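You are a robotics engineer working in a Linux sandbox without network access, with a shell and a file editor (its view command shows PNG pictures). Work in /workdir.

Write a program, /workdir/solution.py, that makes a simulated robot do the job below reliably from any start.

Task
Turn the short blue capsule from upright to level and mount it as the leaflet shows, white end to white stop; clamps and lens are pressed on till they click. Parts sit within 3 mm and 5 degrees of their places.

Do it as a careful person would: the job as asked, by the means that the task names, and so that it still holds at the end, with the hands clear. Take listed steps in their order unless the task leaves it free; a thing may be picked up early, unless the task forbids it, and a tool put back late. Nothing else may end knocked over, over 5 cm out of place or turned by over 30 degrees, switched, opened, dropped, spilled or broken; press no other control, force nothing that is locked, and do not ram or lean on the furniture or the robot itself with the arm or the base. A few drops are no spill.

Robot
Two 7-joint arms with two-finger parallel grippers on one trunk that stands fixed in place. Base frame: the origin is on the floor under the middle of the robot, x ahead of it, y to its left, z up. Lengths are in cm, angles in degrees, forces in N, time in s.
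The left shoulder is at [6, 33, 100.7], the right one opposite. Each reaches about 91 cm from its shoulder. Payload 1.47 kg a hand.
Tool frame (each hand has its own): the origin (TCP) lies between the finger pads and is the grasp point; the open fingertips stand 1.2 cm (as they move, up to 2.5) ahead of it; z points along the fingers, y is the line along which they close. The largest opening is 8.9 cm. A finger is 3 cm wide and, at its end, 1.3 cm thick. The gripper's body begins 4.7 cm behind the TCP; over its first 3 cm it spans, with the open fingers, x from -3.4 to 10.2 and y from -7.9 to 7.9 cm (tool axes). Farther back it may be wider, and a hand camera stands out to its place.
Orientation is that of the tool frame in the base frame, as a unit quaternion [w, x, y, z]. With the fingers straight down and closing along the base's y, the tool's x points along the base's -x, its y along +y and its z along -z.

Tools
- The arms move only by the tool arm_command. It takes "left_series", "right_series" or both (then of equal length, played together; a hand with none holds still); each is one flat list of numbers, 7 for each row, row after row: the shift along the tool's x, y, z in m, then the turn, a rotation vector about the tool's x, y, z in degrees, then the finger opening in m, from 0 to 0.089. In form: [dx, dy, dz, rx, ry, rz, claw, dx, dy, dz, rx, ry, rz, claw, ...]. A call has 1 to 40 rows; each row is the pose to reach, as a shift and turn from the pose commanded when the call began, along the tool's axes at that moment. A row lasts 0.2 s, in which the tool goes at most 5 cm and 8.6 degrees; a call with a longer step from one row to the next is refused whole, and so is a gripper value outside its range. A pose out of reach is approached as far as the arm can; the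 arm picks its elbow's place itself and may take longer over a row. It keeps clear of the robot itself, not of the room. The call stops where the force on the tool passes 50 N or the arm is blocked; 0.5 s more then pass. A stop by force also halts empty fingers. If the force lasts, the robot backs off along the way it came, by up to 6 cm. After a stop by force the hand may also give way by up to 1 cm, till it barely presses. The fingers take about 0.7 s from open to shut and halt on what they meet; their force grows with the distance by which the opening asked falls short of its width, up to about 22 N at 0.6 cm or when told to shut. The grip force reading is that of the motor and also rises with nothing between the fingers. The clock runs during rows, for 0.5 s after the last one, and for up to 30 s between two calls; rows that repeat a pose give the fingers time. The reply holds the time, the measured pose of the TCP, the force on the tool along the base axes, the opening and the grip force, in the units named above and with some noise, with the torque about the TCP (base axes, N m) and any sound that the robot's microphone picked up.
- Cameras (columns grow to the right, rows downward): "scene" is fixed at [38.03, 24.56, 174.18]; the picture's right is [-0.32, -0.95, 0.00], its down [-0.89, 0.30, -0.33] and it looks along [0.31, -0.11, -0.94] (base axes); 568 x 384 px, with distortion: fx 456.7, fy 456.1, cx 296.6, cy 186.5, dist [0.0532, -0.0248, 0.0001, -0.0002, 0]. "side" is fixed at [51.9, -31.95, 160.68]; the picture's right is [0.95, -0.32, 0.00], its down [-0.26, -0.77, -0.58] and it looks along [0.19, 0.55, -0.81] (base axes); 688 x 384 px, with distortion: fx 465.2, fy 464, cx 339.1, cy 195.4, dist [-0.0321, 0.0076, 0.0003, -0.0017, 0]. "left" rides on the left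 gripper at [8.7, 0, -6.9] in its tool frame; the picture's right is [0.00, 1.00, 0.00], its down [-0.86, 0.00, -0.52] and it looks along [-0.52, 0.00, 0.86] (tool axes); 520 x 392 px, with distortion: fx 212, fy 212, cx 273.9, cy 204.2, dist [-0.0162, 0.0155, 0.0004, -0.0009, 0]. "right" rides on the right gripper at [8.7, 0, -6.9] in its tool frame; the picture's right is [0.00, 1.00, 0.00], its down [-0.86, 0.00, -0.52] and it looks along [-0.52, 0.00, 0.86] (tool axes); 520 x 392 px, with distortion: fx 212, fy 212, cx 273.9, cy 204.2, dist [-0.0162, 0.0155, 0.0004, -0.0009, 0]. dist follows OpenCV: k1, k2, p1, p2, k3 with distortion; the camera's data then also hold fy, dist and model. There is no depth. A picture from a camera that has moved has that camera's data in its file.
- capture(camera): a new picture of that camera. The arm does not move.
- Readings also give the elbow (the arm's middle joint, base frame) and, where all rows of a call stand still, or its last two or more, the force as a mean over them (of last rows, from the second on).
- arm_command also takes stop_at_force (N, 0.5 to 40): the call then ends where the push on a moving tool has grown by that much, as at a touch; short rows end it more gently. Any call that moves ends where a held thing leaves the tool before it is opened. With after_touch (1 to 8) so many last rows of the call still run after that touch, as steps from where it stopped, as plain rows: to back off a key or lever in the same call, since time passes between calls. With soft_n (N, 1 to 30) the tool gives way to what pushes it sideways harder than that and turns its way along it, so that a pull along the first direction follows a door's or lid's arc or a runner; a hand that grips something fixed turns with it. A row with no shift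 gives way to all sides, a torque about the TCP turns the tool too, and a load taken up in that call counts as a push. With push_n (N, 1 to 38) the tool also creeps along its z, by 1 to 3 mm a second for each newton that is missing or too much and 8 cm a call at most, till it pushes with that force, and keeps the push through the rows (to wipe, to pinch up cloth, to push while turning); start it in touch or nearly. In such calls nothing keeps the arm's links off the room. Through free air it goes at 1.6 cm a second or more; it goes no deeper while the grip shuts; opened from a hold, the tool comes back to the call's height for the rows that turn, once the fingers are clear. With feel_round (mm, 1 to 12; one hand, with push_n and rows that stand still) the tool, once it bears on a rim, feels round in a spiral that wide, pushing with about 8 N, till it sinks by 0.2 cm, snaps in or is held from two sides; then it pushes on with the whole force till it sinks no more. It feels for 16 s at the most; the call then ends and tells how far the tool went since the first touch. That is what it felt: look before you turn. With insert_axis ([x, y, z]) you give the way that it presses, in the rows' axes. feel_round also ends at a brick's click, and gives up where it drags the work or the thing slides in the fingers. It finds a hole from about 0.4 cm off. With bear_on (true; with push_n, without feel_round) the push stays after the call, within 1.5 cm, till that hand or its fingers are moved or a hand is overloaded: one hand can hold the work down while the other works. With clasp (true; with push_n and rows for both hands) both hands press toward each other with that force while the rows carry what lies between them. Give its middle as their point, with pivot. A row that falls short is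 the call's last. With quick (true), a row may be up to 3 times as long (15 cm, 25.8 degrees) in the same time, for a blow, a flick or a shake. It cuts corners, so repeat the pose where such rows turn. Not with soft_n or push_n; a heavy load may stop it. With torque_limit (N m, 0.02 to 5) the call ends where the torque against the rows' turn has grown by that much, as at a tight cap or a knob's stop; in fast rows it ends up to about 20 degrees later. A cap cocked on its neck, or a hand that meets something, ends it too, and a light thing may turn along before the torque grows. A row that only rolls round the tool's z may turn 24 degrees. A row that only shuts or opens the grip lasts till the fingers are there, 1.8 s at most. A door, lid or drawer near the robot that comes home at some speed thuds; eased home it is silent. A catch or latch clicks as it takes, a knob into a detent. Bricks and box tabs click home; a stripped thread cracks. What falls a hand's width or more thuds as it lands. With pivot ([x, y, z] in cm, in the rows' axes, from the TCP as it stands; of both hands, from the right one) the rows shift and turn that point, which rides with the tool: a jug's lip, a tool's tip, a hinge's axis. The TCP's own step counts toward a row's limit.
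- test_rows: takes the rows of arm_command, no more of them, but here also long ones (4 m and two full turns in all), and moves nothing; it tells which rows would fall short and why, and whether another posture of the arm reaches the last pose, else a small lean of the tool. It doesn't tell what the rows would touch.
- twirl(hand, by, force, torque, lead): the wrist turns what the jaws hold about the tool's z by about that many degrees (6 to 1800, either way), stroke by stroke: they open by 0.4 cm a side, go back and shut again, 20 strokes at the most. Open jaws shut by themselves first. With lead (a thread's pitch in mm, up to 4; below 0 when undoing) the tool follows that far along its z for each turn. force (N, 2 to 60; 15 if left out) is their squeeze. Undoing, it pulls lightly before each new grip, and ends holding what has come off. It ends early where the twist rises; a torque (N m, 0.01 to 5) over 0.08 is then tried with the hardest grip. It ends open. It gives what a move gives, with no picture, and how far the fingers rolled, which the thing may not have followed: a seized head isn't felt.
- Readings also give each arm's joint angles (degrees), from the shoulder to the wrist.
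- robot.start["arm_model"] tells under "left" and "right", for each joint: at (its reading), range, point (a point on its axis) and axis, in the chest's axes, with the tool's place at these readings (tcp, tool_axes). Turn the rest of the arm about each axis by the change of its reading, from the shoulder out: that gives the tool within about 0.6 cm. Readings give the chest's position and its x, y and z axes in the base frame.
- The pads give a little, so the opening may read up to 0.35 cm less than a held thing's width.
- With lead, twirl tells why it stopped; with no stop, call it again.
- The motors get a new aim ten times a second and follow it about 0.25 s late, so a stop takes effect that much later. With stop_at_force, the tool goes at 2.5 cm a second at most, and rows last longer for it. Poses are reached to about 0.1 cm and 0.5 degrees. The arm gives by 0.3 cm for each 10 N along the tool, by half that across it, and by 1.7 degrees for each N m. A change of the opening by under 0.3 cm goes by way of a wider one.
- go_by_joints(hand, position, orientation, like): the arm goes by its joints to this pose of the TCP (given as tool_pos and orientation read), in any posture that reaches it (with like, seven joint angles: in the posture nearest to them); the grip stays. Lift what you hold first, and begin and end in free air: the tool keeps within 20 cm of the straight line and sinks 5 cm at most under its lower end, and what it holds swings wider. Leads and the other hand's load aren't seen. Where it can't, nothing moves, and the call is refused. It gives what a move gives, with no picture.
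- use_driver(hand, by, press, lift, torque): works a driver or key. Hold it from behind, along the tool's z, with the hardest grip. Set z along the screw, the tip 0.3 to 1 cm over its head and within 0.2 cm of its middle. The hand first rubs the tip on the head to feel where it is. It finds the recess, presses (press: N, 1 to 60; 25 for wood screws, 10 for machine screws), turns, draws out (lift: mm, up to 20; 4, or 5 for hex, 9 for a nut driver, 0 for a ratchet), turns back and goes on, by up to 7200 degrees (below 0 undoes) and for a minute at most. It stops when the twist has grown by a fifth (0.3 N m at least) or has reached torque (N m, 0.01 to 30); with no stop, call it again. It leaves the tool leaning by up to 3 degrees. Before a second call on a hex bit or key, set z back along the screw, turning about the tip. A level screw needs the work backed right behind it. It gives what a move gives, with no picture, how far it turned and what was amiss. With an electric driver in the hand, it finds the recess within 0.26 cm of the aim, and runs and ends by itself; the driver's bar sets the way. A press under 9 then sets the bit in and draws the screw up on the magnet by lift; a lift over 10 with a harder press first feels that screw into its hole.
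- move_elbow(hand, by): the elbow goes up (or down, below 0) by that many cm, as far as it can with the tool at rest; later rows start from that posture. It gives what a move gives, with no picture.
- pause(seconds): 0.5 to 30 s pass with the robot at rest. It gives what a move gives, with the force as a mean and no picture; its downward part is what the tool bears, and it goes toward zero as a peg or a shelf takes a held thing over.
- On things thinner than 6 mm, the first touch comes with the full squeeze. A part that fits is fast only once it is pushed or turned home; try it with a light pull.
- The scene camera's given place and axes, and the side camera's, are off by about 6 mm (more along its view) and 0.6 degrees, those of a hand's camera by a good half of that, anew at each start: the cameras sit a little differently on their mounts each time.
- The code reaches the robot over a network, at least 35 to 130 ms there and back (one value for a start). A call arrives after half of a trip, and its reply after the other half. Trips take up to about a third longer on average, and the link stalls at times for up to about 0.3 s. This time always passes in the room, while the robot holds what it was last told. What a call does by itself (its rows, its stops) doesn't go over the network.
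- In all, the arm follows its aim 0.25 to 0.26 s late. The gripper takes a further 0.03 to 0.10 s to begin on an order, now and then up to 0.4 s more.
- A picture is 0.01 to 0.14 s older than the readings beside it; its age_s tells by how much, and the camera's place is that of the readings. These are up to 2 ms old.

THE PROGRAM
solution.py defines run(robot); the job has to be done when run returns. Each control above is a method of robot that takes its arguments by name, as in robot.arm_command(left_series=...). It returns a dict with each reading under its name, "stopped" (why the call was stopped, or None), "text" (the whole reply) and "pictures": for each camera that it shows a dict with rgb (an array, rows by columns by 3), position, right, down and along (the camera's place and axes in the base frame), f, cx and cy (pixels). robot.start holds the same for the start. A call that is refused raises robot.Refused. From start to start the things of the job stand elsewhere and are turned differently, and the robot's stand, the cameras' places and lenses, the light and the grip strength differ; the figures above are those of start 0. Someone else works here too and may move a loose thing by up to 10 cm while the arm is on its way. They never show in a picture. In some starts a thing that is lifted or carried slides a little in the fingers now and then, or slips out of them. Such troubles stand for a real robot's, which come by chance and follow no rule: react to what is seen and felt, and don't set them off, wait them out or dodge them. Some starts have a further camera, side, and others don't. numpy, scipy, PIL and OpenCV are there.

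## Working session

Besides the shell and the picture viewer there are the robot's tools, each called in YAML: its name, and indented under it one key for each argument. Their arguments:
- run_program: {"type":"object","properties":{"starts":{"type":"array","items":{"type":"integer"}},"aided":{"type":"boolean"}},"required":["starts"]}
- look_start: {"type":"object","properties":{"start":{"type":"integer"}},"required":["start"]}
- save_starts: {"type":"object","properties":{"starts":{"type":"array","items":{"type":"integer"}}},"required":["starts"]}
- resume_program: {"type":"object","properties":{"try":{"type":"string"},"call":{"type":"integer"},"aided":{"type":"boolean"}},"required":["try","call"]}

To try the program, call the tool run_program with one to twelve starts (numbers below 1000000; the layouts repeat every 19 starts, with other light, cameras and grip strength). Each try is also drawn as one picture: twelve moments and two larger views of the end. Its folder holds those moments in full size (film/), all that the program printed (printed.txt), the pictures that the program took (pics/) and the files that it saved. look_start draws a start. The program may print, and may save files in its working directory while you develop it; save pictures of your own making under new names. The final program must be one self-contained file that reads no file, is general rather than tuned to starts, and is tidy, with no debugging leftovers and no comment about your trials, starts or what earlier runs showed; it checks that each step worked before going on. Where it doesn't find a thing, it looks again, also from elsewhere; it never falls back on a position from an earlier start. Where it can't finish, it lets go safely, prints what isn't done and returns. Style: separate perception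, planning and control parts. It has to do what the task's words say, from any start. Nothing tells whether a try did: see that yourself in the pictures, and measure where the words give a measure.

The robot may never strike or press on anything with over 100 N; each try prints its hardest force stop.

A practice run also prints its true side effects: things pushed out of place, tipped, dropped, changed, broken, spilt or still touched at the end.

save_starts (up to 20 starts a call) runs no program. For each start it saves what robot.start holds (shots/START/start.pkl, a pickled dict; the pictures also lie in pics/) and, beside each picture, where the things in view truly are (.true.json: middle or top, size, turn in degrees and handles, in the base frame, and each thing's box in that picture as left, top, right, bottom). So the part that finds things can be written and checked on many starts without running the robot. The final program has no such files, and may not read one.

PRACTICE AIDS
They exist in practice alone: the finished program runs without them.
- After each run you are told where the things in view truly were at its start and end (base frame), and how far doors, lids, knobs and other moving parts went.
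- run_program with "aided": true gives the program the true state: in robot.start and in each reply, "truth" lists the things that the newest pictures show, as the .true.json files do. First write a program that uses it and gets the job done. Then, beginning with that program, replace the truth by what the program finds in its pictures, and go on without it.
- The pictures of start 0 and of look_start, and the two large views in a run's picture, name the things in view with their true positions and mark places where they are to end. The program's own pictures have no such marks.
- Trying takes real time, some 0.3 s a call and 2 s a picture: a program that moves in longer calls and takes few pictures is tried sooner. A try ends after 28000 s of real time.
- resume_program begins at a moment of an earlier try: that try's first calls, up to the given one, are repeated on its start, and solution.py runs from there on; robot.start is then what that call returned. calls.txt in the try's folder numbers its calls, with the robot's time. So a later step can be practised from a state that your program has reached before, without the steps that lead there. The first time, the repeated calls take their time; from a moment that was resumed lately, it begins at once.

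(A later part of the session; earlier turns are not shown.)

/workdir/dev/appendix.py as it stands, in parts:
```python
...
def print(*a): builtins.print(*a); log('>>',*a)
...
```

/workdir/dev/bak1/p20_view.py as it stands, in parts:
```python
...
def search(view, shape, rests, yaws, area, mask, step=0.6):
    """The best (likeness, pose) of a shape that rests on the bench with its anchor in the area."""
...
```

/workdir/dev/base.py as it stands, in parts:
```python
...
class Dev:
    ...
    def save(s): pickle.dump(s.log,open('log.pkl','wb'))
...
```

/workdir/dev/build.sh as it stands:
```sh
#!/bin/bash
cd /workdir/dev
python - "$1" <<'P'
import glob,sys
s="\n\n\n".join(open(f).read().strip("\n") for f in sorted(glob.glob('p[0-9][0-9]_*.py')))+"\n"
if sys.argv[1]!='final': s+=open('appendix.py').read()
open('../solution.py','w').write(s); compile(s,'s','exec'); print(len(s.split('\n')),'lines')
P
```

```bash
cd /workdir/runs; for s in 415 417 419 421 423 416; do echo "=== $s"; grep -E -B5 -A1 ">> Trouble: the (capsule|lens) (slipped|can't|is no)" 040_start$s/log.txt | cut -c1-235; done; grep -h "grip capsule\|grip clamp" 040_*/log.txt | python -c "
import sys,re
for l in sys.stdin:
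    v=[float(x) for x in re.search(r'\[(.*?)\]',l)[1].split()]
    if max(map(abs,v[:3]))>1 or abs(v[4])>6: print(l.strip())"
```

```text
=== 415
    grip capsule d [-2.64 -0.    1.13 -0.14  0.21 -0.26] 0.84  6.1s
   #38 t=92.2 l rows4 {'stop_at_force': 9} at [ 54.24 -24.94  87.96] e[-0.02  0.02  0.05] F[ 0.6  0.8 -1.5] w5.61   
   #39 t=93.7 l rows4  at [ 54.26 -24.87  89.18] e[-0.    0.09 -0.03] F[-0.1  0.8 -1.4] w5.61   
  look 10 left 0.0s 
    grip capsule d [ 0. -0.  0.  0.  0.  0.] 0.82  0.3s
>> Trouble: the capsule can't be put there as it is held.
== put_aside
=== 417
  look 17 right 0.0s 
    grip capsule d [-0.  0. -0.  0.  0.  0.] 0.85  0.4s
   #52 t=90.5 r rows20 {'stop_at_force': 5} at [ 59.89 -26.05  81.03] e[0.07 0.11 1.96] F[ 1.6 -0.4  4.5] w2.36  stopped in row 15 (right hand): the force on the tool changed by as much as was asked; the commanded pose now  
   #53 t=91.8 r rows1  at [ 59.84 -26.    80.85] e[-0.05  0.05 -0.18] F[0.43 0.02 0.67] w8.87   
   #54 t=92.5 r rows1  at [ 59.85 -26.01  80.86] e[-0.04  0.04 -0.17] F[0.18 0.17 0.23] w8.87   
>> Trouble: the capsule slipped out of the fingers.
   #55 t=94.9 r rows9  at [ 59.85 -21.71  84.81] e[ 0.   -0.19 -0.15] F[0.1 0.1 0.5] w8.87   
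=== 419
  look 16 right 0.0s 
    grip capsule d [ 0. -0. -0.  0.  0.  0.] 0.79  0.3s
   #52 t=94.0 r rows6  at [ 68.43 -11.92  87.58] e[-0.17  0.02 -0.07] F[ 0.1  0.4 -0.6] w0.0  stopped in row 6 (right hand): the held thing left the tool; the commanded pose is now the measured one ['heard: thud']
   #53 t=95.4 r rows1  at [ 68.42 -11.94  87.57] e[-0.01 -0.02 -0.01] F[ 0.16  0.16 -0.04] w8.89   
   #54 t=96.2 r rows1  at [ 68.42 -11.94  87.56] e[-0.01 -0.02 -0.02] F[ 0.06 -0.2   0.13] w8.89   
>> Trouble: the capsule slipped out of the fingers.
   #55 t=98.1 r rows7  at [ 68.48 -12.01  95.72] e[ 0.05 -0.09 -0.08] F[-0.4  0.  -0.3] w8.89   
=== 421
  look 22 right 0.0s 
    grip capsule d [ 0.17  0.01  0.   -0.1   0.58  0.1 ] 0.75  0.4s
   #89 t=176.8 r goj  at [ 67.17 -22.89  87.54] e[ 0.02 -0.02  0.09] F[ 0.5 -0.4 -0.4] w0.01 q[  7  32   1  88   6  58 -71] stopped (right hand): the held thing left the tool; the commanded pose is now the measured one 
   #90 t=178.2 r rows1  at [ 67.17 -22.89  87.53] e[ 0.    0.   -0.01] F[-0.22 -0.12 -0.03] w8.88   
   #91 t=179.1 r rows1  at [ 67.17 -22.89  87.53] e[ 0.    0.   -0.01] F[-0.53 -0.19  0.1 ] w8.88   
>> Trouble: the capsule slipped out of the fingers.
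   #92 t=181.1 r rows7  at [ 67.23 -23.    95.58] e[ 0.06 -0.11 -0.03] F[-0.1  0.2  0.9] w8.88   
=== 423
   #22 t=52.1 r rows11 {'stop_at_force': 6} at [ 65.04 -25.21  95.66] e[0.03 0.03 0.17] F[-0.3  0.4  0.1] w8.89   
  look 5 right 0.7s 
    refine capsule [ 70.94 -23.09  82.48] d [ 0.   -0.06 -0.2  -0.  ] 0.06 
    search capsule 0.31 [ 70.77 -26.93  82.48]  0.6s
    search capsule 0.31 [ 70.79 -26.93  82.48]  0.9s
>> Trouble: the capsule is no longer where it was.
   #24 t=56.3 r rows5  at [ 65.05 -25.28  99.95] e[ 0.04 -0.04  0.08] F[-0.4  0.  -0.3] w8.89   
--
== set_down
   #53 t=127.3 r rows5 {'stop_at_force': 9} at [ 65.12 -31.35  79.48] e[-0.07  0.04 -0.06] F[ 0.5 -0.1 -1.5] w5.72   
   #54 t=129.4 r rows12  at [ 65.02 -31.36  85.27] e[-0.17  0.03 -3.32] F[0.3 0.6 1.6] w0.0  stopped in row 8 (right hand): the held thing left the tool; the commanded pose is now the measured one 
   #55 t=130.8 r rows1  at [ 64.95 -31.34  85.06] e[-0.07  0.02 -0.21] F[-0.28 -0.21  0.17] w8.88   
   #56 t=131.6 r rows1  at [ 64.95 -31.34  85.06] e[-0.07  0.02 -0.21] F[ 0.12  0.09 -0.23] w8.88   
>> Trouble: the capsule slipped out of the fingers.
   #57 t=133.8 r rows8  at [ 62.93 -31.89  90.62] e[ 0.04  0.04 -0.23] F[ 0.1 -0.1 -0.1] w8.88   
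--
== set_down
   #85 t=191.3 r rows5 {'stop_at_force': 9} at [ 66.37 -32.87  79.17] e[-0.04 -0.05 -0.03] F[ 0.6  0.  -1.6] w5.63   
   #86 t=194.3 r rows12  at [ 66.45 -32.95  88.04] e[ 0.04 -0.13 -0.21] F[ 0.7 -0.1  0. ] w0.0  stopped in row 12 (right hand): the held thing left the tool; the commanded pose is now the measured one 
   #87 t=195.6 r rows1  at [ 66.46 -32.95  88.06] e[0.01 0.   0.02] F[-0.15 -0.14 -0.08] w8.89   
   #88 t=196.4 r rows1  at [ 66.46 -32.95  88.05] e[0.01 0.   0.01] F[0.07 0.03 0.13] w8.89   
>> Trouble: the capsule slipped out of the fingers.
   #89 t=198.2 r rows6  at [ 66.46 -32.87  95.75] e[ 0.01  0.08 -0.03] F[-0.8  0.   0.2] w8.89   
=== 416
== mount
   #173 t=323.2 r rows4 {'stop_at_force': 4.5} at [55.88  4.56 78.48] e[-0.04  0.01 -0.09] F[-0.6  0.4  0.6] w2.21   
   #174 t=325.9 r rows11  at [56.01  4.55 87.43] e[ 0.09  0.   -0.12] F[-0.5 -0.3 -0.1] w0.0  stopped in row 11 (right hand): the held thing left the tool; the commanded pose is now the measured one 
   #175 t=327.1 r rows1  at [55.99  4.5  87.56] e[-0.02 -0.05  0.13] F[ 0.34 -0.11  0.02] w4.66   
   #176 t=327.8 r rows1  at [55.98  4.5  87.55] e[-0.03 -0.05  0.12] F[-0.1  -0.24 -0.39] w4.66   
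>> Trouble: the lens slipped out of the fingers.
== track_down
grip capsule d [-2.64 -0.    1.13 -0.14  0.21 -0.26] 0.84  6.1s
```

```bash
cd /workdir/dev; cp p[0-9]*.py bak5/; ./build.sh final; cd ..; awk 'length>100' solution.py | wc -l; grep -nE "open\(|pickle|truth|DEV|TODO" solution.py; md5sum solution.py
```

```text
2373 lines
0
68a45d1f8b3b96ebee0c51b99280b114  solution.py
```

run_program:
  starts: [500,501,502,503,504,505,506,507,508,509,510,511]
  aided: false

```text
start 500: the program ran to its end; ended at 390 s after 224 calls; force stops 0; side effects: none; picture: runs/041_start500/film.png
truly, at the start (base frame, cm): capsule bracket middle [69.3, -3.4, 76.6], turned 71.0 degrees; short blue capsule middle [75.9, -22.7, 82.5], turned -170.0 degrees; black strap clamp middle [58.3, 28.0, 77.5], turned -122.0 degrees; black strap clamp middle [73.6, 19.1, 77.5], turned -78.0 degrees; orange lens middle [69.4, 34.3, 75.1], turned 104.0 degrees
truly, at the end (base frame, cm): capsule bracket middle [69.6, -3.5, 76.6], turned 71.0 degrees; short blue capsule middle [69.6, -3.5, 78.5], turned 71.0 degrees; black strap clamp middle [71.1, 0.8, 78.4], turned -109.0 degrees; black strap clamp middle [68.1, -7.9, 78.4], turned -109.0 degrees; orange lens middle [69.6, -3.5, 81.5], turned 78.0 degrees
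Done: capsule, both clamps and lens are mounted.

start 501: the program ran to its end; ended at 439 s after 233 calls; force stops 0; side effects: none; picture: runs/041_start501/film.png
truly, at the start (base frame, cm): capsule bracket middle [68.5, 2.1, 76.6], turned -85.0 degrees; short blue capsule middle [62.4, -23.1, 82.5], turned -162.0 degrees; black strap clamp middle [59.2, 31.8, 77.5], turned -105.0 degrees; black strap clamp middle [65.9, 17.2, 77.5], turned -87.0 degrees; orange lens middle [55.0, -7.6, 75.1], turned -177.0 degrees
truly, at the end (base frame, cm): capsule bracket middle [68.4, 2.0, 76.6], turned -85.0 degrees; short blue capsule middle [68.4, 2.0, 78.5], turned -84.0 degrees; black strap clamp middle [68.8, -2.6, 78.4], turned 96.0 degrees; black strap clamp middle [68.0, 6.6, 78.4], turned -85.0 degrees; orange lens middle [68.4, 2.0, 81.5], turned 164.0 degrees
Trouble: the clamp is no longer where it was.
Done: capsule, both clamps and lens are mounted.

start 502: the program ran to its end; ended at 487 s after 257 calls; force stops 0; side effects: none; picture: runs/041_start502/film.png
truly, at the start (base frame, cm): capsule bracket middle [73.7, -14.5, 76.6], turned 170.0 degrees; short blue capsule middle [74.1, -33.8, 82.5], turned 159.0 degrees; black strap clamp middle [71.8, 27.2, 77.5], turned -61.0 degrees; black strap clamp middle [79.8, 3.3, 77.5], turned -69.0 degrees; orange lens middle [74.7, 12.7, 75.1], turned -70.0 degrees
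truly, at the end (base frame, cm): capsule bracket middle [73.8, -14.5, 76.6], turned 170.0 degrees; short blue capsule middle [73.8, -14.5, 78.5], turned 170.0 degrees; black strap clamp middle [69.3, -13.7, 78.4], turned -10.0 degrees; black strap clamp middle [78.4, -15.3, 78.4], turned 170.0 degrees; orange lens middle [73.8, -14.5, 81.5], turned -14.0 degrees
Trouble: the clamp is no longer where it was.
Trouble: the lens slipped out of the fingers.
Done: capsule, both clamps and lens are mounted.

start 503: the program ran to its end; ended at 489 s after 277 calls; force stops 0; side effects: none; picture: runs/041_start503/film.png
truly, at the start (base frame, cm): capsule bracket middle [73.0, -11.8, 76.6], turned 27.0 degrees; short blue capsule middle [62.2, -27.2, 82.5], turned -159.0 degrees; black strap clamp middle [68.6, 26.3, 77.5], turned -81.0 degrees; black strap clamp middle [60.9, 17.3, 77.5], turned -55.0 degrees; orange lens middle [68.4, 3.3, 75.1], turned 84.0 degrees
truly, at the end (base frame, cm): capsule bracket middle [73.1, -12.0, 76.6], turned 26.0 degrees; short blue capsule middle [73.1, -11.9, 78.5], turned 26.0 degrees; black strap clamp middle [69.0, -14.0, 78.4], turned 26.0 degrees; black strap clamp middle [77.2, -9.9, 78.4], turned 26.0 degrees; orange lens middle [73.1, -11.9, 81.5], turned 49.0 degrees
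Done: capsule, both clamps and lens are mounted.

start 504: the program ran to its end; ended at 525 s after 288 calls; force stops 0; side effects: none; picture: runs/041_start504/film.png
truly, at the start (base frame, cm): capsule bracket middle [67.8, -7.5, 76.6], turned 45.0 degrees; short blue capsule middle [61.2, -23.5, 82.5], turned 178.0 degrees; black strap clamp middle [72.8, 26.7, 77.5], turned -125.0 degrees; black strap clamp middle [62.2, 24.6, 77.5], turned -69.0 degrees; orange lens middle [69.8, 11.4, 75.1], turned -91.0 degrees
truly, at the end (base frame, cm): capsule bracket middle [67.8, -7.3, 76.6], turned 45.0 degrees; short blue capsule middle [67.9, -7.3, 78.5], turned 45.0 degrees; black strap clamp middle [71.1, -4.1, 78.4], turned -135.0 degrees; black strap clamp middle [64.6, -10.6, 78.4], turned 45.0 degrees; orange lens middle [67.9, -7.3, 81.5], turned -115.0 degrees
Done: capsule, both clamps and lens are mounted.

start 505: the program ran to its end; ended at 407 s after 209 calls; force stops 0; side effects: none; picture: runs/041_start505/film.png
truly, at the start (base frame, cm): capsule bracket middle [68.6, 14.5, 76.6], turned -17.0 degrees; short blue capsule middle [73.2, -23.5, 82.5], turned 142.0 degrees; black strap clamp middle [64.7, 32.0, 77.5], turned -103.0 degrees; black strap clamp middle [62.0, 26.8, 77.5], turned -71.0 degrees; orange lens middle [79.1, -0.5, 75.1], turned -2.0 degrees
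truly, at the end (base frame, cm): capsule bracket middle [68.8, 14.5, 76.6], turned -17.0 degrees; short blue capsule middle [68.8, 14.5, 78.5], turned -17.0 degrees; black strap clamp middle [64.4, 15.8, 78.4], turned 163.0 degrees; black strap clamp middle [73.2, 13.2, 78.4], turned 163.0 degrees; orange lens middle [68.8, 14.5, 81.5], turned 1.0 degrees
Trouble: the capsule is not where the grasp was planned.
Done: capsule, both clamps and lens are mounted.

start 506: the program ran to its end; ended at 396 s after 219 calls; force stops 0; side effects: none; picture: runs/041_start506/film.png
truly, at the start (base frame, cm): capsule bracket middle [72.7, -16.3, 76.6], turned -49.0 degrees; short blue capsule middle [55.6, -24.0, 82.5], turned 157.0 degrees; black strap clamp middle [61.9, 22.6, 77.5], turned -71.0 degrees; black strap clamp middle [55.5, -2.5, 77.5], turned -52.0 degrees; orange lens middle [63.3, 1.2, 75.1], turned -49.0 degrees
truly, at the end (base frame, cm): capsule bracket middle [72.6, -16.3, 76.6], turned -49.0 degrees; short blue capsule middle [72.7, -16.3, 78.5], turned -49.0 degrees; black strap clamp middle [75.6, -19.8, 78.4], turned 131.0 degrees; black strap clamp middle [69.6, -12.8, 78.4], turned 131.0 degrees; orange lens middle [72.7, -16.3, 81.5], turned -123.0 degrees
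Done: capsule, both clamps and lens are mounted.

start 507: the program ran to its end; ended at 302 s after 173 calls; force stops 0; side effects: none; picture: runs/041_start507/film.png
truly, at the start (base frame, cm): capsule bracket middle [63.0, -9.2, 76.6], turned -107.0 degrees; short blue capsule middle [66.1, -32.4, 82.5], turned 158.0 degrees; black strap clamp middle [73.5, 20.0, 77.5], turned -129.0 degrees; black strap clamp middle [59.0, 13.3, 77.5], turned -72.0 degrees; orange lens middle [81.3, 18.8, 75.1], turned -56.0 degrees
truly, at the end (base frame, cm): capsule bracket middle [62.9, -9.3, 76.6], turned -106.0 degrees; short blue capsule middle [62.9, -9.4, 78.5], turned -106.0 degrees; black strap clamp middle [61.6, -13.8, 78.4], turned 74.0 degrees; black strap clamp middle [64.2, -4.9, 78.4], turned 74.0 degrees; orange lens middle [62.9, -9.4, 81.5], turned -73.0 degrees
Done: capsule, both clamps and lens are mounted.

start 508: the program ran to its end; ended at 319 s after 167 calls; force stops 0; side effects: none; picture: runs/041_start508/film.png
truly, at the start (base frame, cm): capsule bracket middle [66.9, -0.3, 76.6], turned -19.0 degrees; short blue capsule middle [56.3, -21.4, 82.5], turned 180.0 degrees; black strap clamp middle [73.2, 26.2, 77.5], turned -123.0 degrees; black strap clamp middle [71.8, 17.0, 77.5], turned -112.0 degrees; orange lens middle [81.6, 24.7, 75.1], turned -123.0 degrees
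truly, at the end (base frame, cm): capsule bracket middle [67.1, -0.4, 76.6], turned -19.0 degrees; short blue capsule middle [67.1, -0.3, 78.5], turned -19.0 degrees; black strap clamp middle [71.4, -1.9, 78.4], turned 161.0 degrees; black strap clamp middle [62.8, 1.1, 78.4], turned -19.0 degrees; orange lens middle [67.1, -0.3, 81.5], turned -127.0 degrees
Done: capsule, both clamps and lens are mounted.

start 509: the program ran to its end; ended at 308 s after 178 calls; force stops 0; side effects: none; picture: runs/041_start509/film.png
truly, at the start (base frame, cm): capsule bracket middle [68.4, 0.2, 76.6], turned -178.0 degrees; short blue capsule middle [59.9, -23.4, 82.5], turned -169.0 degrees; black strap clamp middle [72.9, 21.3, 77.5], turned -115.0 degrees; black strap clamp middle [57.1, 10.6, 77.5], turned -92.0 degrees; orange lens middle [60.7, -13.3, 75.1], turned 133.0 degrees
truly, at the end (base frame, cm): capsule bracket middle [68.8, 0.4, 76.6], turned -178.0 degrees; short blue capsule middle [68.8, 0.4, 78.5], turned -178.0 degrees; black strap clamp middle [73.4, 0.5, 78.4], turned -178.0 degrees; black strap clamp middle [64.2, 0.2, 78.4], turned -178.0 degrees; orange lens middle [68.8, 0.4, 81.5], turned 171.0 degrees
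Done: capsule, both clamps and lens are mounted.

start 510: the program ran to its end; ended at 359 s after 185 calls; force stops 0; side effects: none; picture: runs/041_start510/film.png
truly, at the start (base frame, cm): capsule bracket middle [63.2, -5.0, 76.6], turned -143.0 degrees; short blue capsule middle [54.6, -24.9, 82.5], turned -170.0 degrees; black strap clamp middle [74.9, 18.5, 77.5], turned -69.0 degrees; black strap clamp middle [61.0, 10.8, 77.5], turned -82.0 degrees; orange lens middle [69.5, -19.0, 75.1], turned -3.0 degrees
truly, at the end (base frame, cm): capsule bracket middle [63.2, -5.1, 76.6], turned -143.0 degrees; short blue capsule middle [63.3, -5.1, 78.5], turned -143.0 degrees; black strap clamp middle [66.9, -2.4, 78.4], turned 37.0 degrees; black strap clamp middle [59.6, -7.9, 78.4], turned 37.0 degrees; orange lens middle [63.3, -5.1, 81.5], turned 16.0 degrees
Done: capsule, both clamps and lens are mounted.

start 511: the program ran to its end; ended at 490 s after 262 calls; force stops 0; side effects: none; picture: runs/041_start511/film.png
truly, at the start (base frame, cm): capsule bracket middle [70.8, -2.8, 76.6], turned -64.0 degrees; short blue capsule middle [54.7, -11.9, 82.5], turned -153.0 degrees; black strap clamp middle [61.1, 20.5, 77.5], turned -69.0 degrees; black strap clamp middle [73.4, 25.3, 77.5], turned -70.0 degrees; orange lens middle [56.1, 4.7, 75.1], turned 107.0 degrees
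truly, at the end (base frame, cm): capsule bracket middle [71.0, -2.8, 76.6], turned -64.0 degrees; short blue capsule middle [71.1, -2.8, 78.5], turned -64.0 degrees; black strap clamp middle [73.1, -6.9, 78.4], turned 116.0 degrees; black strap clamp middle [69.0, 1.3, 78.4], turned -63.0 degrees; orange lens middle [71.1, -2.8, 81.5], turned 93.0 degrees
Trouble: the capsule is no longer where it was.
Done: capsule, both clamps and lens are mounted.
```

run_program:
  starts: [512,513,514,515,516,517,518]
  aided: false

```text
start 512: the program ran to its end; ended at 579 s after 306 calls; force stops 0; side effects: none; picture: runs/042_start512/film.png
truly, at the start (base frame, cm): capsule bracket middle [69.2, 0.5, 76.6], turned 43.0 degrees; short blue capsule middle [60.8, -29.2, 82.5], turned -146.0 degrees; black strap clamp middle [61.3, 27.8, 77.5], turned -86.0 degrees; black strap clamp middle [74.5, 18.4, 77.5], turned -50.0 degrees; orange lens middle [67.8, 20.5, 75.1], turned 1.0 degrees
truly, at the end (base frame, cm): capsule bracket middle [69.3, 0.3, 76.6], turned 43.0 degrees; short blue capsule middle [69.2, 0.2, 78.5], turned 43.0 degrees; black strap clamp middle [72.7, 3.4, 78.4], turned -137.0 degrees; black strap clamp middle [65.9, -2.9, 78.4], turned 43.0 degrees; orange lens middle [69.2, 0.2, 81.5], turned -27.0 degrees
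Trouble: the capsule slipped out of the fingers.
Trouble: the capsule slipped out of the fingers.
Trouble: the capsule slipped out of the fingers.
Done: capsule, both clamps and lens are mounted.

start 513: the program ran to its end; ended at 328 s after 179 calls; force stops 0; side effects: none; picture: runs/042_start513/film.png
truly, at the start (base frame, cm): capsule bracket middle [71.2, 9.4, 76.6], turned 128.0 degrees; short blue capsule middle [60.4, -7.0, 82.5], turned -173.0 degrees; black strap clamp middle [66.9, 38.8, 77.5], turned -77.0 degrees; black strap clamp middle [63.8, 25.6, 77.5], turned -88.0 degrees; orange lens middle [68.0, 46.0, 75.1], turned -35.0 degrees
truly, at the end (base frame, cm): capsule bracket middle [71.2, 9.2, 76.6], turned 127.0 degrees; short blue capsule middle [71.3, 9.2, 78.5], turned 128.0 degrees; black strap clamp middle [68.4, 12.9, 78.4], turned -53.0 degrees; black strap clamp middle [74.0, 5.6, 78.4], turned 127.0 degrees; orange lens middle [71.3, 9.2, 81.5], turned -88.0 degrees
Done: capsule, both clamps and lens are mounted.

start 514: the program ran to its end; ended at 435 s after 225 calls; force stops 0; side effects: none; picture: runs/042_start514/film.png
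truly, at the start (base frame, cm): capsule bracket middle [69.3, -12.3, 76.6], turned 156.0 degrees; short blue capsule middle [71.8, -38.5, 82.5], turned 174.0 degrees; black strap clamp middle [64.6, 20.5, 77.5], turned -126.0 degrees; black strap clamp middle [64.8, 5.7, 77.5], turned -111.0 degrees; orange lens middle [75.3, 18.4, 75.1], turned 23.0 degrees
truly, at the end (base frame, cm): capsule bracket middle [69.3, -12.4, 76.6], turned 156.0 degrees; short blue capsule middle [69.2, -12.4, 78.5], turned 156.0 degrees; black strap clamp middle [73.5, -14.3, 78.4], turned 156.0 degrees; black strap clamp middle [65.1, -10.5, 78.4], turned 156.0 degrees; orange lens middle [69.2, -12.4, 81.5], turned 13.0 degrees
Trouble: the clamp is no longer where it was.
Done: capsule, both clamps and lens are mounted.

start 515: the program ran to its end; ended at 471 s after 267 calls; force stops 0; side effects: none; picture: runs/042_start515/film.png
truly, at the start (base frame, cm): capsule bracket middle [63.2, 2.2, 76.6], turned 81.0 degrees; short blue capsule middle [61.8, -14.0, 82.5], turned -166.0 degrees; black strap clamp middle [62.7, 36.5, 77.5], turned -85.0 degrees; black strap clamp middle [56.4, 29.6, 77.5], turned -95.0 degrees; orange lens middle [60.6, 21.7, 75.1], turned -4.0 degrees
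truly, at the end (base frame, cm): capsule bracket middle [63.2, 2.3, 76.6], turned 80.0 degrees; short blue capsule middle [63.2, 2.2, 78.5], turned 80.0 degrees; black strap clamp middle [64.0, 6.9, 78.4], turned 80.0 degrees; black strap clamp middle [62.4, -2.2, 78.4], turned -100.0 degrees; orange lens middle [63.2, 2.2, 81.5], turned -62.0 degrees
Done: capsule, both clamps and lens are mounted.

start 516: the program ran to its end; ended at 765 s after 414 calls; force stops 0; side effects: none; picture: runs/042_start516/film.png
truly, at the start (base frame, cm): capsule bracket middle [71.6, -10.0, 76.6], turned 31.0 degrees; short blue capsule middle [55.1, -27.5, 82.5], turned 178.0 degrees; black strap clamp middle [67.7, 31.4, 77.5], turned -112.0 degrees; black strap clamp middle [62.0, 15.3, 77.5], turned -49.0 degrees; orange lens middle [71.7, 4.1, 75.1], turned -178.0 degrees
truly, at the end (base frame, cm): capsule bracket middle [72.0, -10.0, 76.6], turned 32.0 degrees; short blue capsule middle [72.0, -10.0, 78.5], turned 32.0 degrees; black strap clamp middle [68.1, -12.4, 78.4], turned -148.0 degrees; black strap clamp middle [76.0, -7.6, 78.4], turned 32.0 degrees; orange lens middle [72.0, -10.0, 81.5], turned -169.0 degrees
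Trouble: the capsule slipped out of the fingers.
Trouble: the capsule slipped out of the fingers.
Trouble: the capsule slipped out of the fingers.
Done: capsule, both clamps and lens are mounted.

start 517: the program ran to its end; ended at 293 s after 169 calls; force stops 0; side effects: none; picture: runs/042_start517/film.png
truly, at the start (base frame, cm): capsule bracket middle [67.5, -8.0, 76.6], turned -101.0 degrees; short blue capsule middle [62.5, -39.1, 82.5], turned -168.0 degrees; black strap clamp middle [64.5, 18.0, 77.5], turned -117.0 degrees; black strap clamp middle [67.4, 6.4, 77.5], turned -97.0 degrees; orange lens middle [67.4, 25.2, 75.1], turned 38.0 degrees
truly, at the end (base frame, cm): capsule bracket middle [67.5, -7.7, 76.6], turned -101.0 degrees; short blue capsule middle [67.4, -7.7, 78.5], turned -101.0 degrees; black strap clamp middle [66.6, -12.2, 78.4], turned -101.0 degrees; black strap clamp middle [68.3, -3.2, 78.4], turned -101.0 degrees; orange lens middle [67.4, -7.7, 81.5], turned 17.0 degrees
Done: capsule, both clamps and lens are mounted.

start 518: the program ran to its end; ended at 462 s after 248 calls; force stops 0; side effects: none; picture: runs/042_start518/film.png
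truly, at the start (base frame, cm): capsule bracket middle [61.0, -2.2, 76.6], turned -99.0 degrees; short blue capsule middle [70.4, -23.1, 82.5], turned -159.0 degrees; black strap clamp middle [74.4, 27.5, 77.5], turned -71.0 degrees; black strap clamp middle [66.2, 16.3, 77.5], turned -62.0 degrees; orange lens middle [73.7, -7.0, 75.1], turned 7.0 degrees
truly, at the end (base frame, cm): capsule bracket middle [61.2, -2.3, 76.6], turned -99.0 degrees; short blue capsule middle [61.2, -2.4, 78.5], turned -99.0 degrees; black strap clamp middle [60.5, -6.9, 78.4], turned -98.0 degrees; black strap clamp middle [61.9, 2.2, 78.4], turned 81.0 degrees; orange lens middle [61.2, -2.4, 81.5], turned 56.0 degrees
Trouble: the clamp is no longer where it was.
Trouble: the clamp slipped out of the fingers.
Done: capsule, both clamps and lens are mounted.
```

```bash
cd /workdir; python - <<'P'
import numpy as np
# start: bracket at start, then at the end: bracket, capsule, clamp, clamp (x, y, yaw), lens (x, y)
D={500:(69.3,-3.4, 69.6,-3.5,71, 69.6,-3.5,71, 71.1,.8,-109, 68.1,-7.9,-109, 69.6,-3.5),
501:(68.5,2.1, 68.4,2,-85, 68.4,2,-84, 68.8,-2.6,96, 68,6.6,-85, 68.4,2),
502:(73.7,-14.5, 73.8,-14.5,170, 73.8,-14.5,170, 69.3,-13.7,-10, 78.4,-15.3,170, 73.8,-14.5),
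503:(73,-11.8, 73.1,-12,26, 73.1,-11.9,26, 69,-14,26, 77.2,-9.9,26, 73.1,-11.9),
504:(67.8,-7.5, 67.8,-7.3,45, 67.9,-7.3,45, 71.1,-4.1,-135, 64.6,-10.6,45, 67.9,-7.3),
505:(68.6,14.5, 68.8,14.5,-17, 68.8,14.5,-17, 64.4,15.8,163, 73.2,13.2,163, 68.8,14.5),
506:(72.7,-16.3, 72.6,-16.3,-49, 72.7,-16.3,-49, 75.6,-19.8,131, 69.6,-12.8,131, 72.7,-16.3),
507:(63,-9.2, 62.9,-9.3,-106, 62.9,-9.4,-106, 61.6,-13.8,74, 64.2,-4.9,74, 62.9,-9.4),
508:(66.9,-.3, 67.1,-.4,-19, 67.1,-.3,-19, 71.4,-1.9,161, 62.8,1.1,-19, 67.1,-.3),
509:(68.4,.2, 68.8,.4,-178, 68.8,.4,-178, 73.4,.5,-178, 64.2,.2,-178, 68.8,.4),
510:(63.2,-5, 63.2,-5.1,-143, 63.3,-5.1,-143, 66.9,-2.4,37, 59.6,-7.9,37, 63.3,-5.1),
511:(70.8,-2.8, 71,-2.8,-64, 71.1,-2.8,-64, 73.1,-6.9,116, 69,1.3,-63, 71.1,-2.8),
512:(69.2,.5, 69.3,.3,43, 69.2,.2,43, 72.7,3.4,-137, 65.9,-2.9,43, 69.2,.2),
513:(71.2,9.4, 71.2,9.2,127, 71.3,9.2,128, 68.4,12.9,-53, 74,5.6,127, 71.3,9.2),
514:(69.3,-12.3, 69.3,-12.4,156, 69.2,-12.4,156, 73.5,-14.3,156, 65.1,-10.5,156, 69.2,-12.4),
515:(63.2,2.2, 63.2,2.3,80, 63.2,2.2,80, 64,6.9,80, 62.4,-2.2,-100, 63.2,2.2),
516:(71.6,-10, 72,-10,32, 72,-10,32, 68.1,-12.4,-148, 76,-7.6,32, 72,-10),
517:(67.5,-8, 67.5,-7.7,-101, 67.4,-7.7,-101, 66.6,-12.2,-101, 68.3,-3.2,-101, 67.4,-7.7),
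518:(61,-2.2, 61.2,-2.3,-99, 61.2,-2.4,-99, 60.5,-6.9,-98, 61.9,2.2,81, 61.2,-2.4)}
R=[]
for s,d in D.items():
    d=np.array(d); b,a=d[2:4],d[4]; u=4.6*np.array([np.cos(np.radians(a)),np.sin(np.radians(a))]); n=np.linalg.norm
    R.append((n(b-d[:2]),n(d[5:7]-b),max(min(n(c-b-u),n(c-b+u)) for c in(d[8:10],d[11:13])),n(d[14:]-b),abs((d[7]-a+180)%360-180),max(abs((y-a+90)%180-90) for y in d[[10,13]])))
print('max: bracket moved, capsule, clamp, lens (cm), capsule yaw, clamp yaw',np.max(R,0).round(2))
from PIL import Image
import glob
fs=sorted(glob.glob('runs/04[12]_start5*/film.png')); W=Image.new('RGB',(5*320,4*216))
for k,f in enumerate(fs):
    W.paste(Image.open(sorted(glob.glob(f[:-4]+'/*.png'))[-1]).convert('RGB').resize((320,216)),(k%5*320,k//5*216))
W.save('m1.png')
W=Image.new('RGB',(3*568,2*384))
for k,s in enumerate((501,502,511,514,518)):
    d=glob.glob(f'runs/04[12]_start{s}')[0]; sc=sorted(glob.glob(d+'/pics/*_scene.png')); W.paste(Image.open(sc[2]).convert('RGB').resize((568,384)),(k%3*568,k//3*384))
W.save('m2.png')
P
md5sum solution.py runs/042_start518/solution.py runs/041_start500/solution.py
```

```text
max: bracket moved, capsule, clamp, lens (cm), capsule yaw, clamp yaw [0.45 0.14 0.11 0.14 1.   1.  ]
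68a45d1f8b3b96ebee0c51b99280b114  solution.py
68a45d1f8b3b96ebee0c51b99280b114  runs/042_start518/solution.py
68a45d1f8b3b96ebee0c51b99280b114  runs/041_start500/solution.py
```

View /workdir/m1.png

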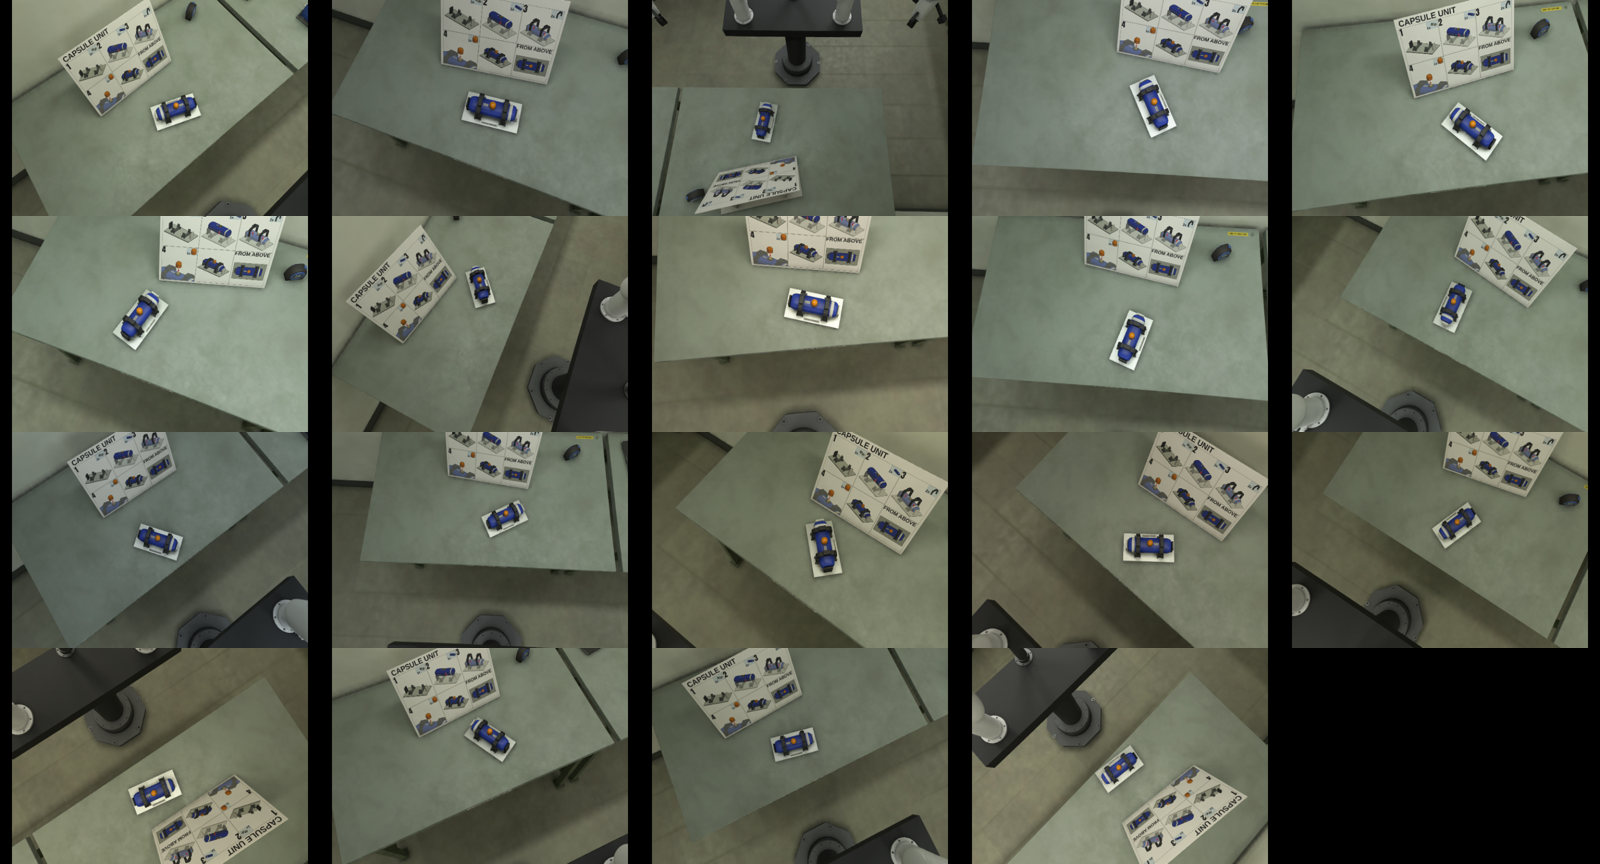

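View /workdir/m2.png

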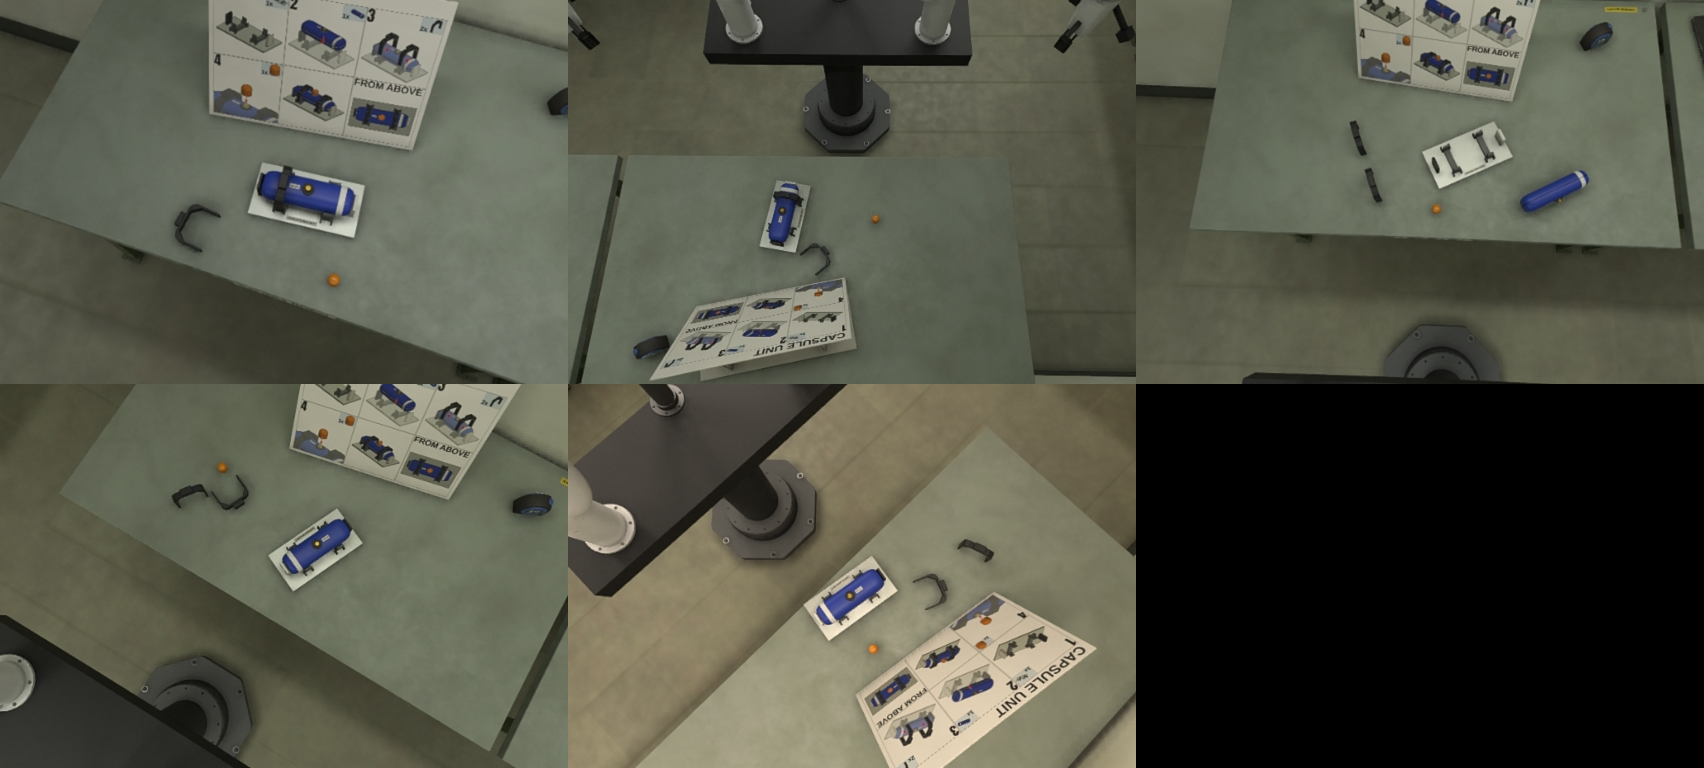

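```bash
cd /workdir && md5sum solution.py && wc -l solution.py && python3 -c "import ast;ast.parse(open('solution.py').read());print('parses')" && grep -nE "open\(|imread|imwrite|np\.load|np\.save|pickle|truth" solution.py | head
```

```text
68a45d1f8b3b96ebee0c51b99280b114  solution.py
2372 solution.py
parses
```

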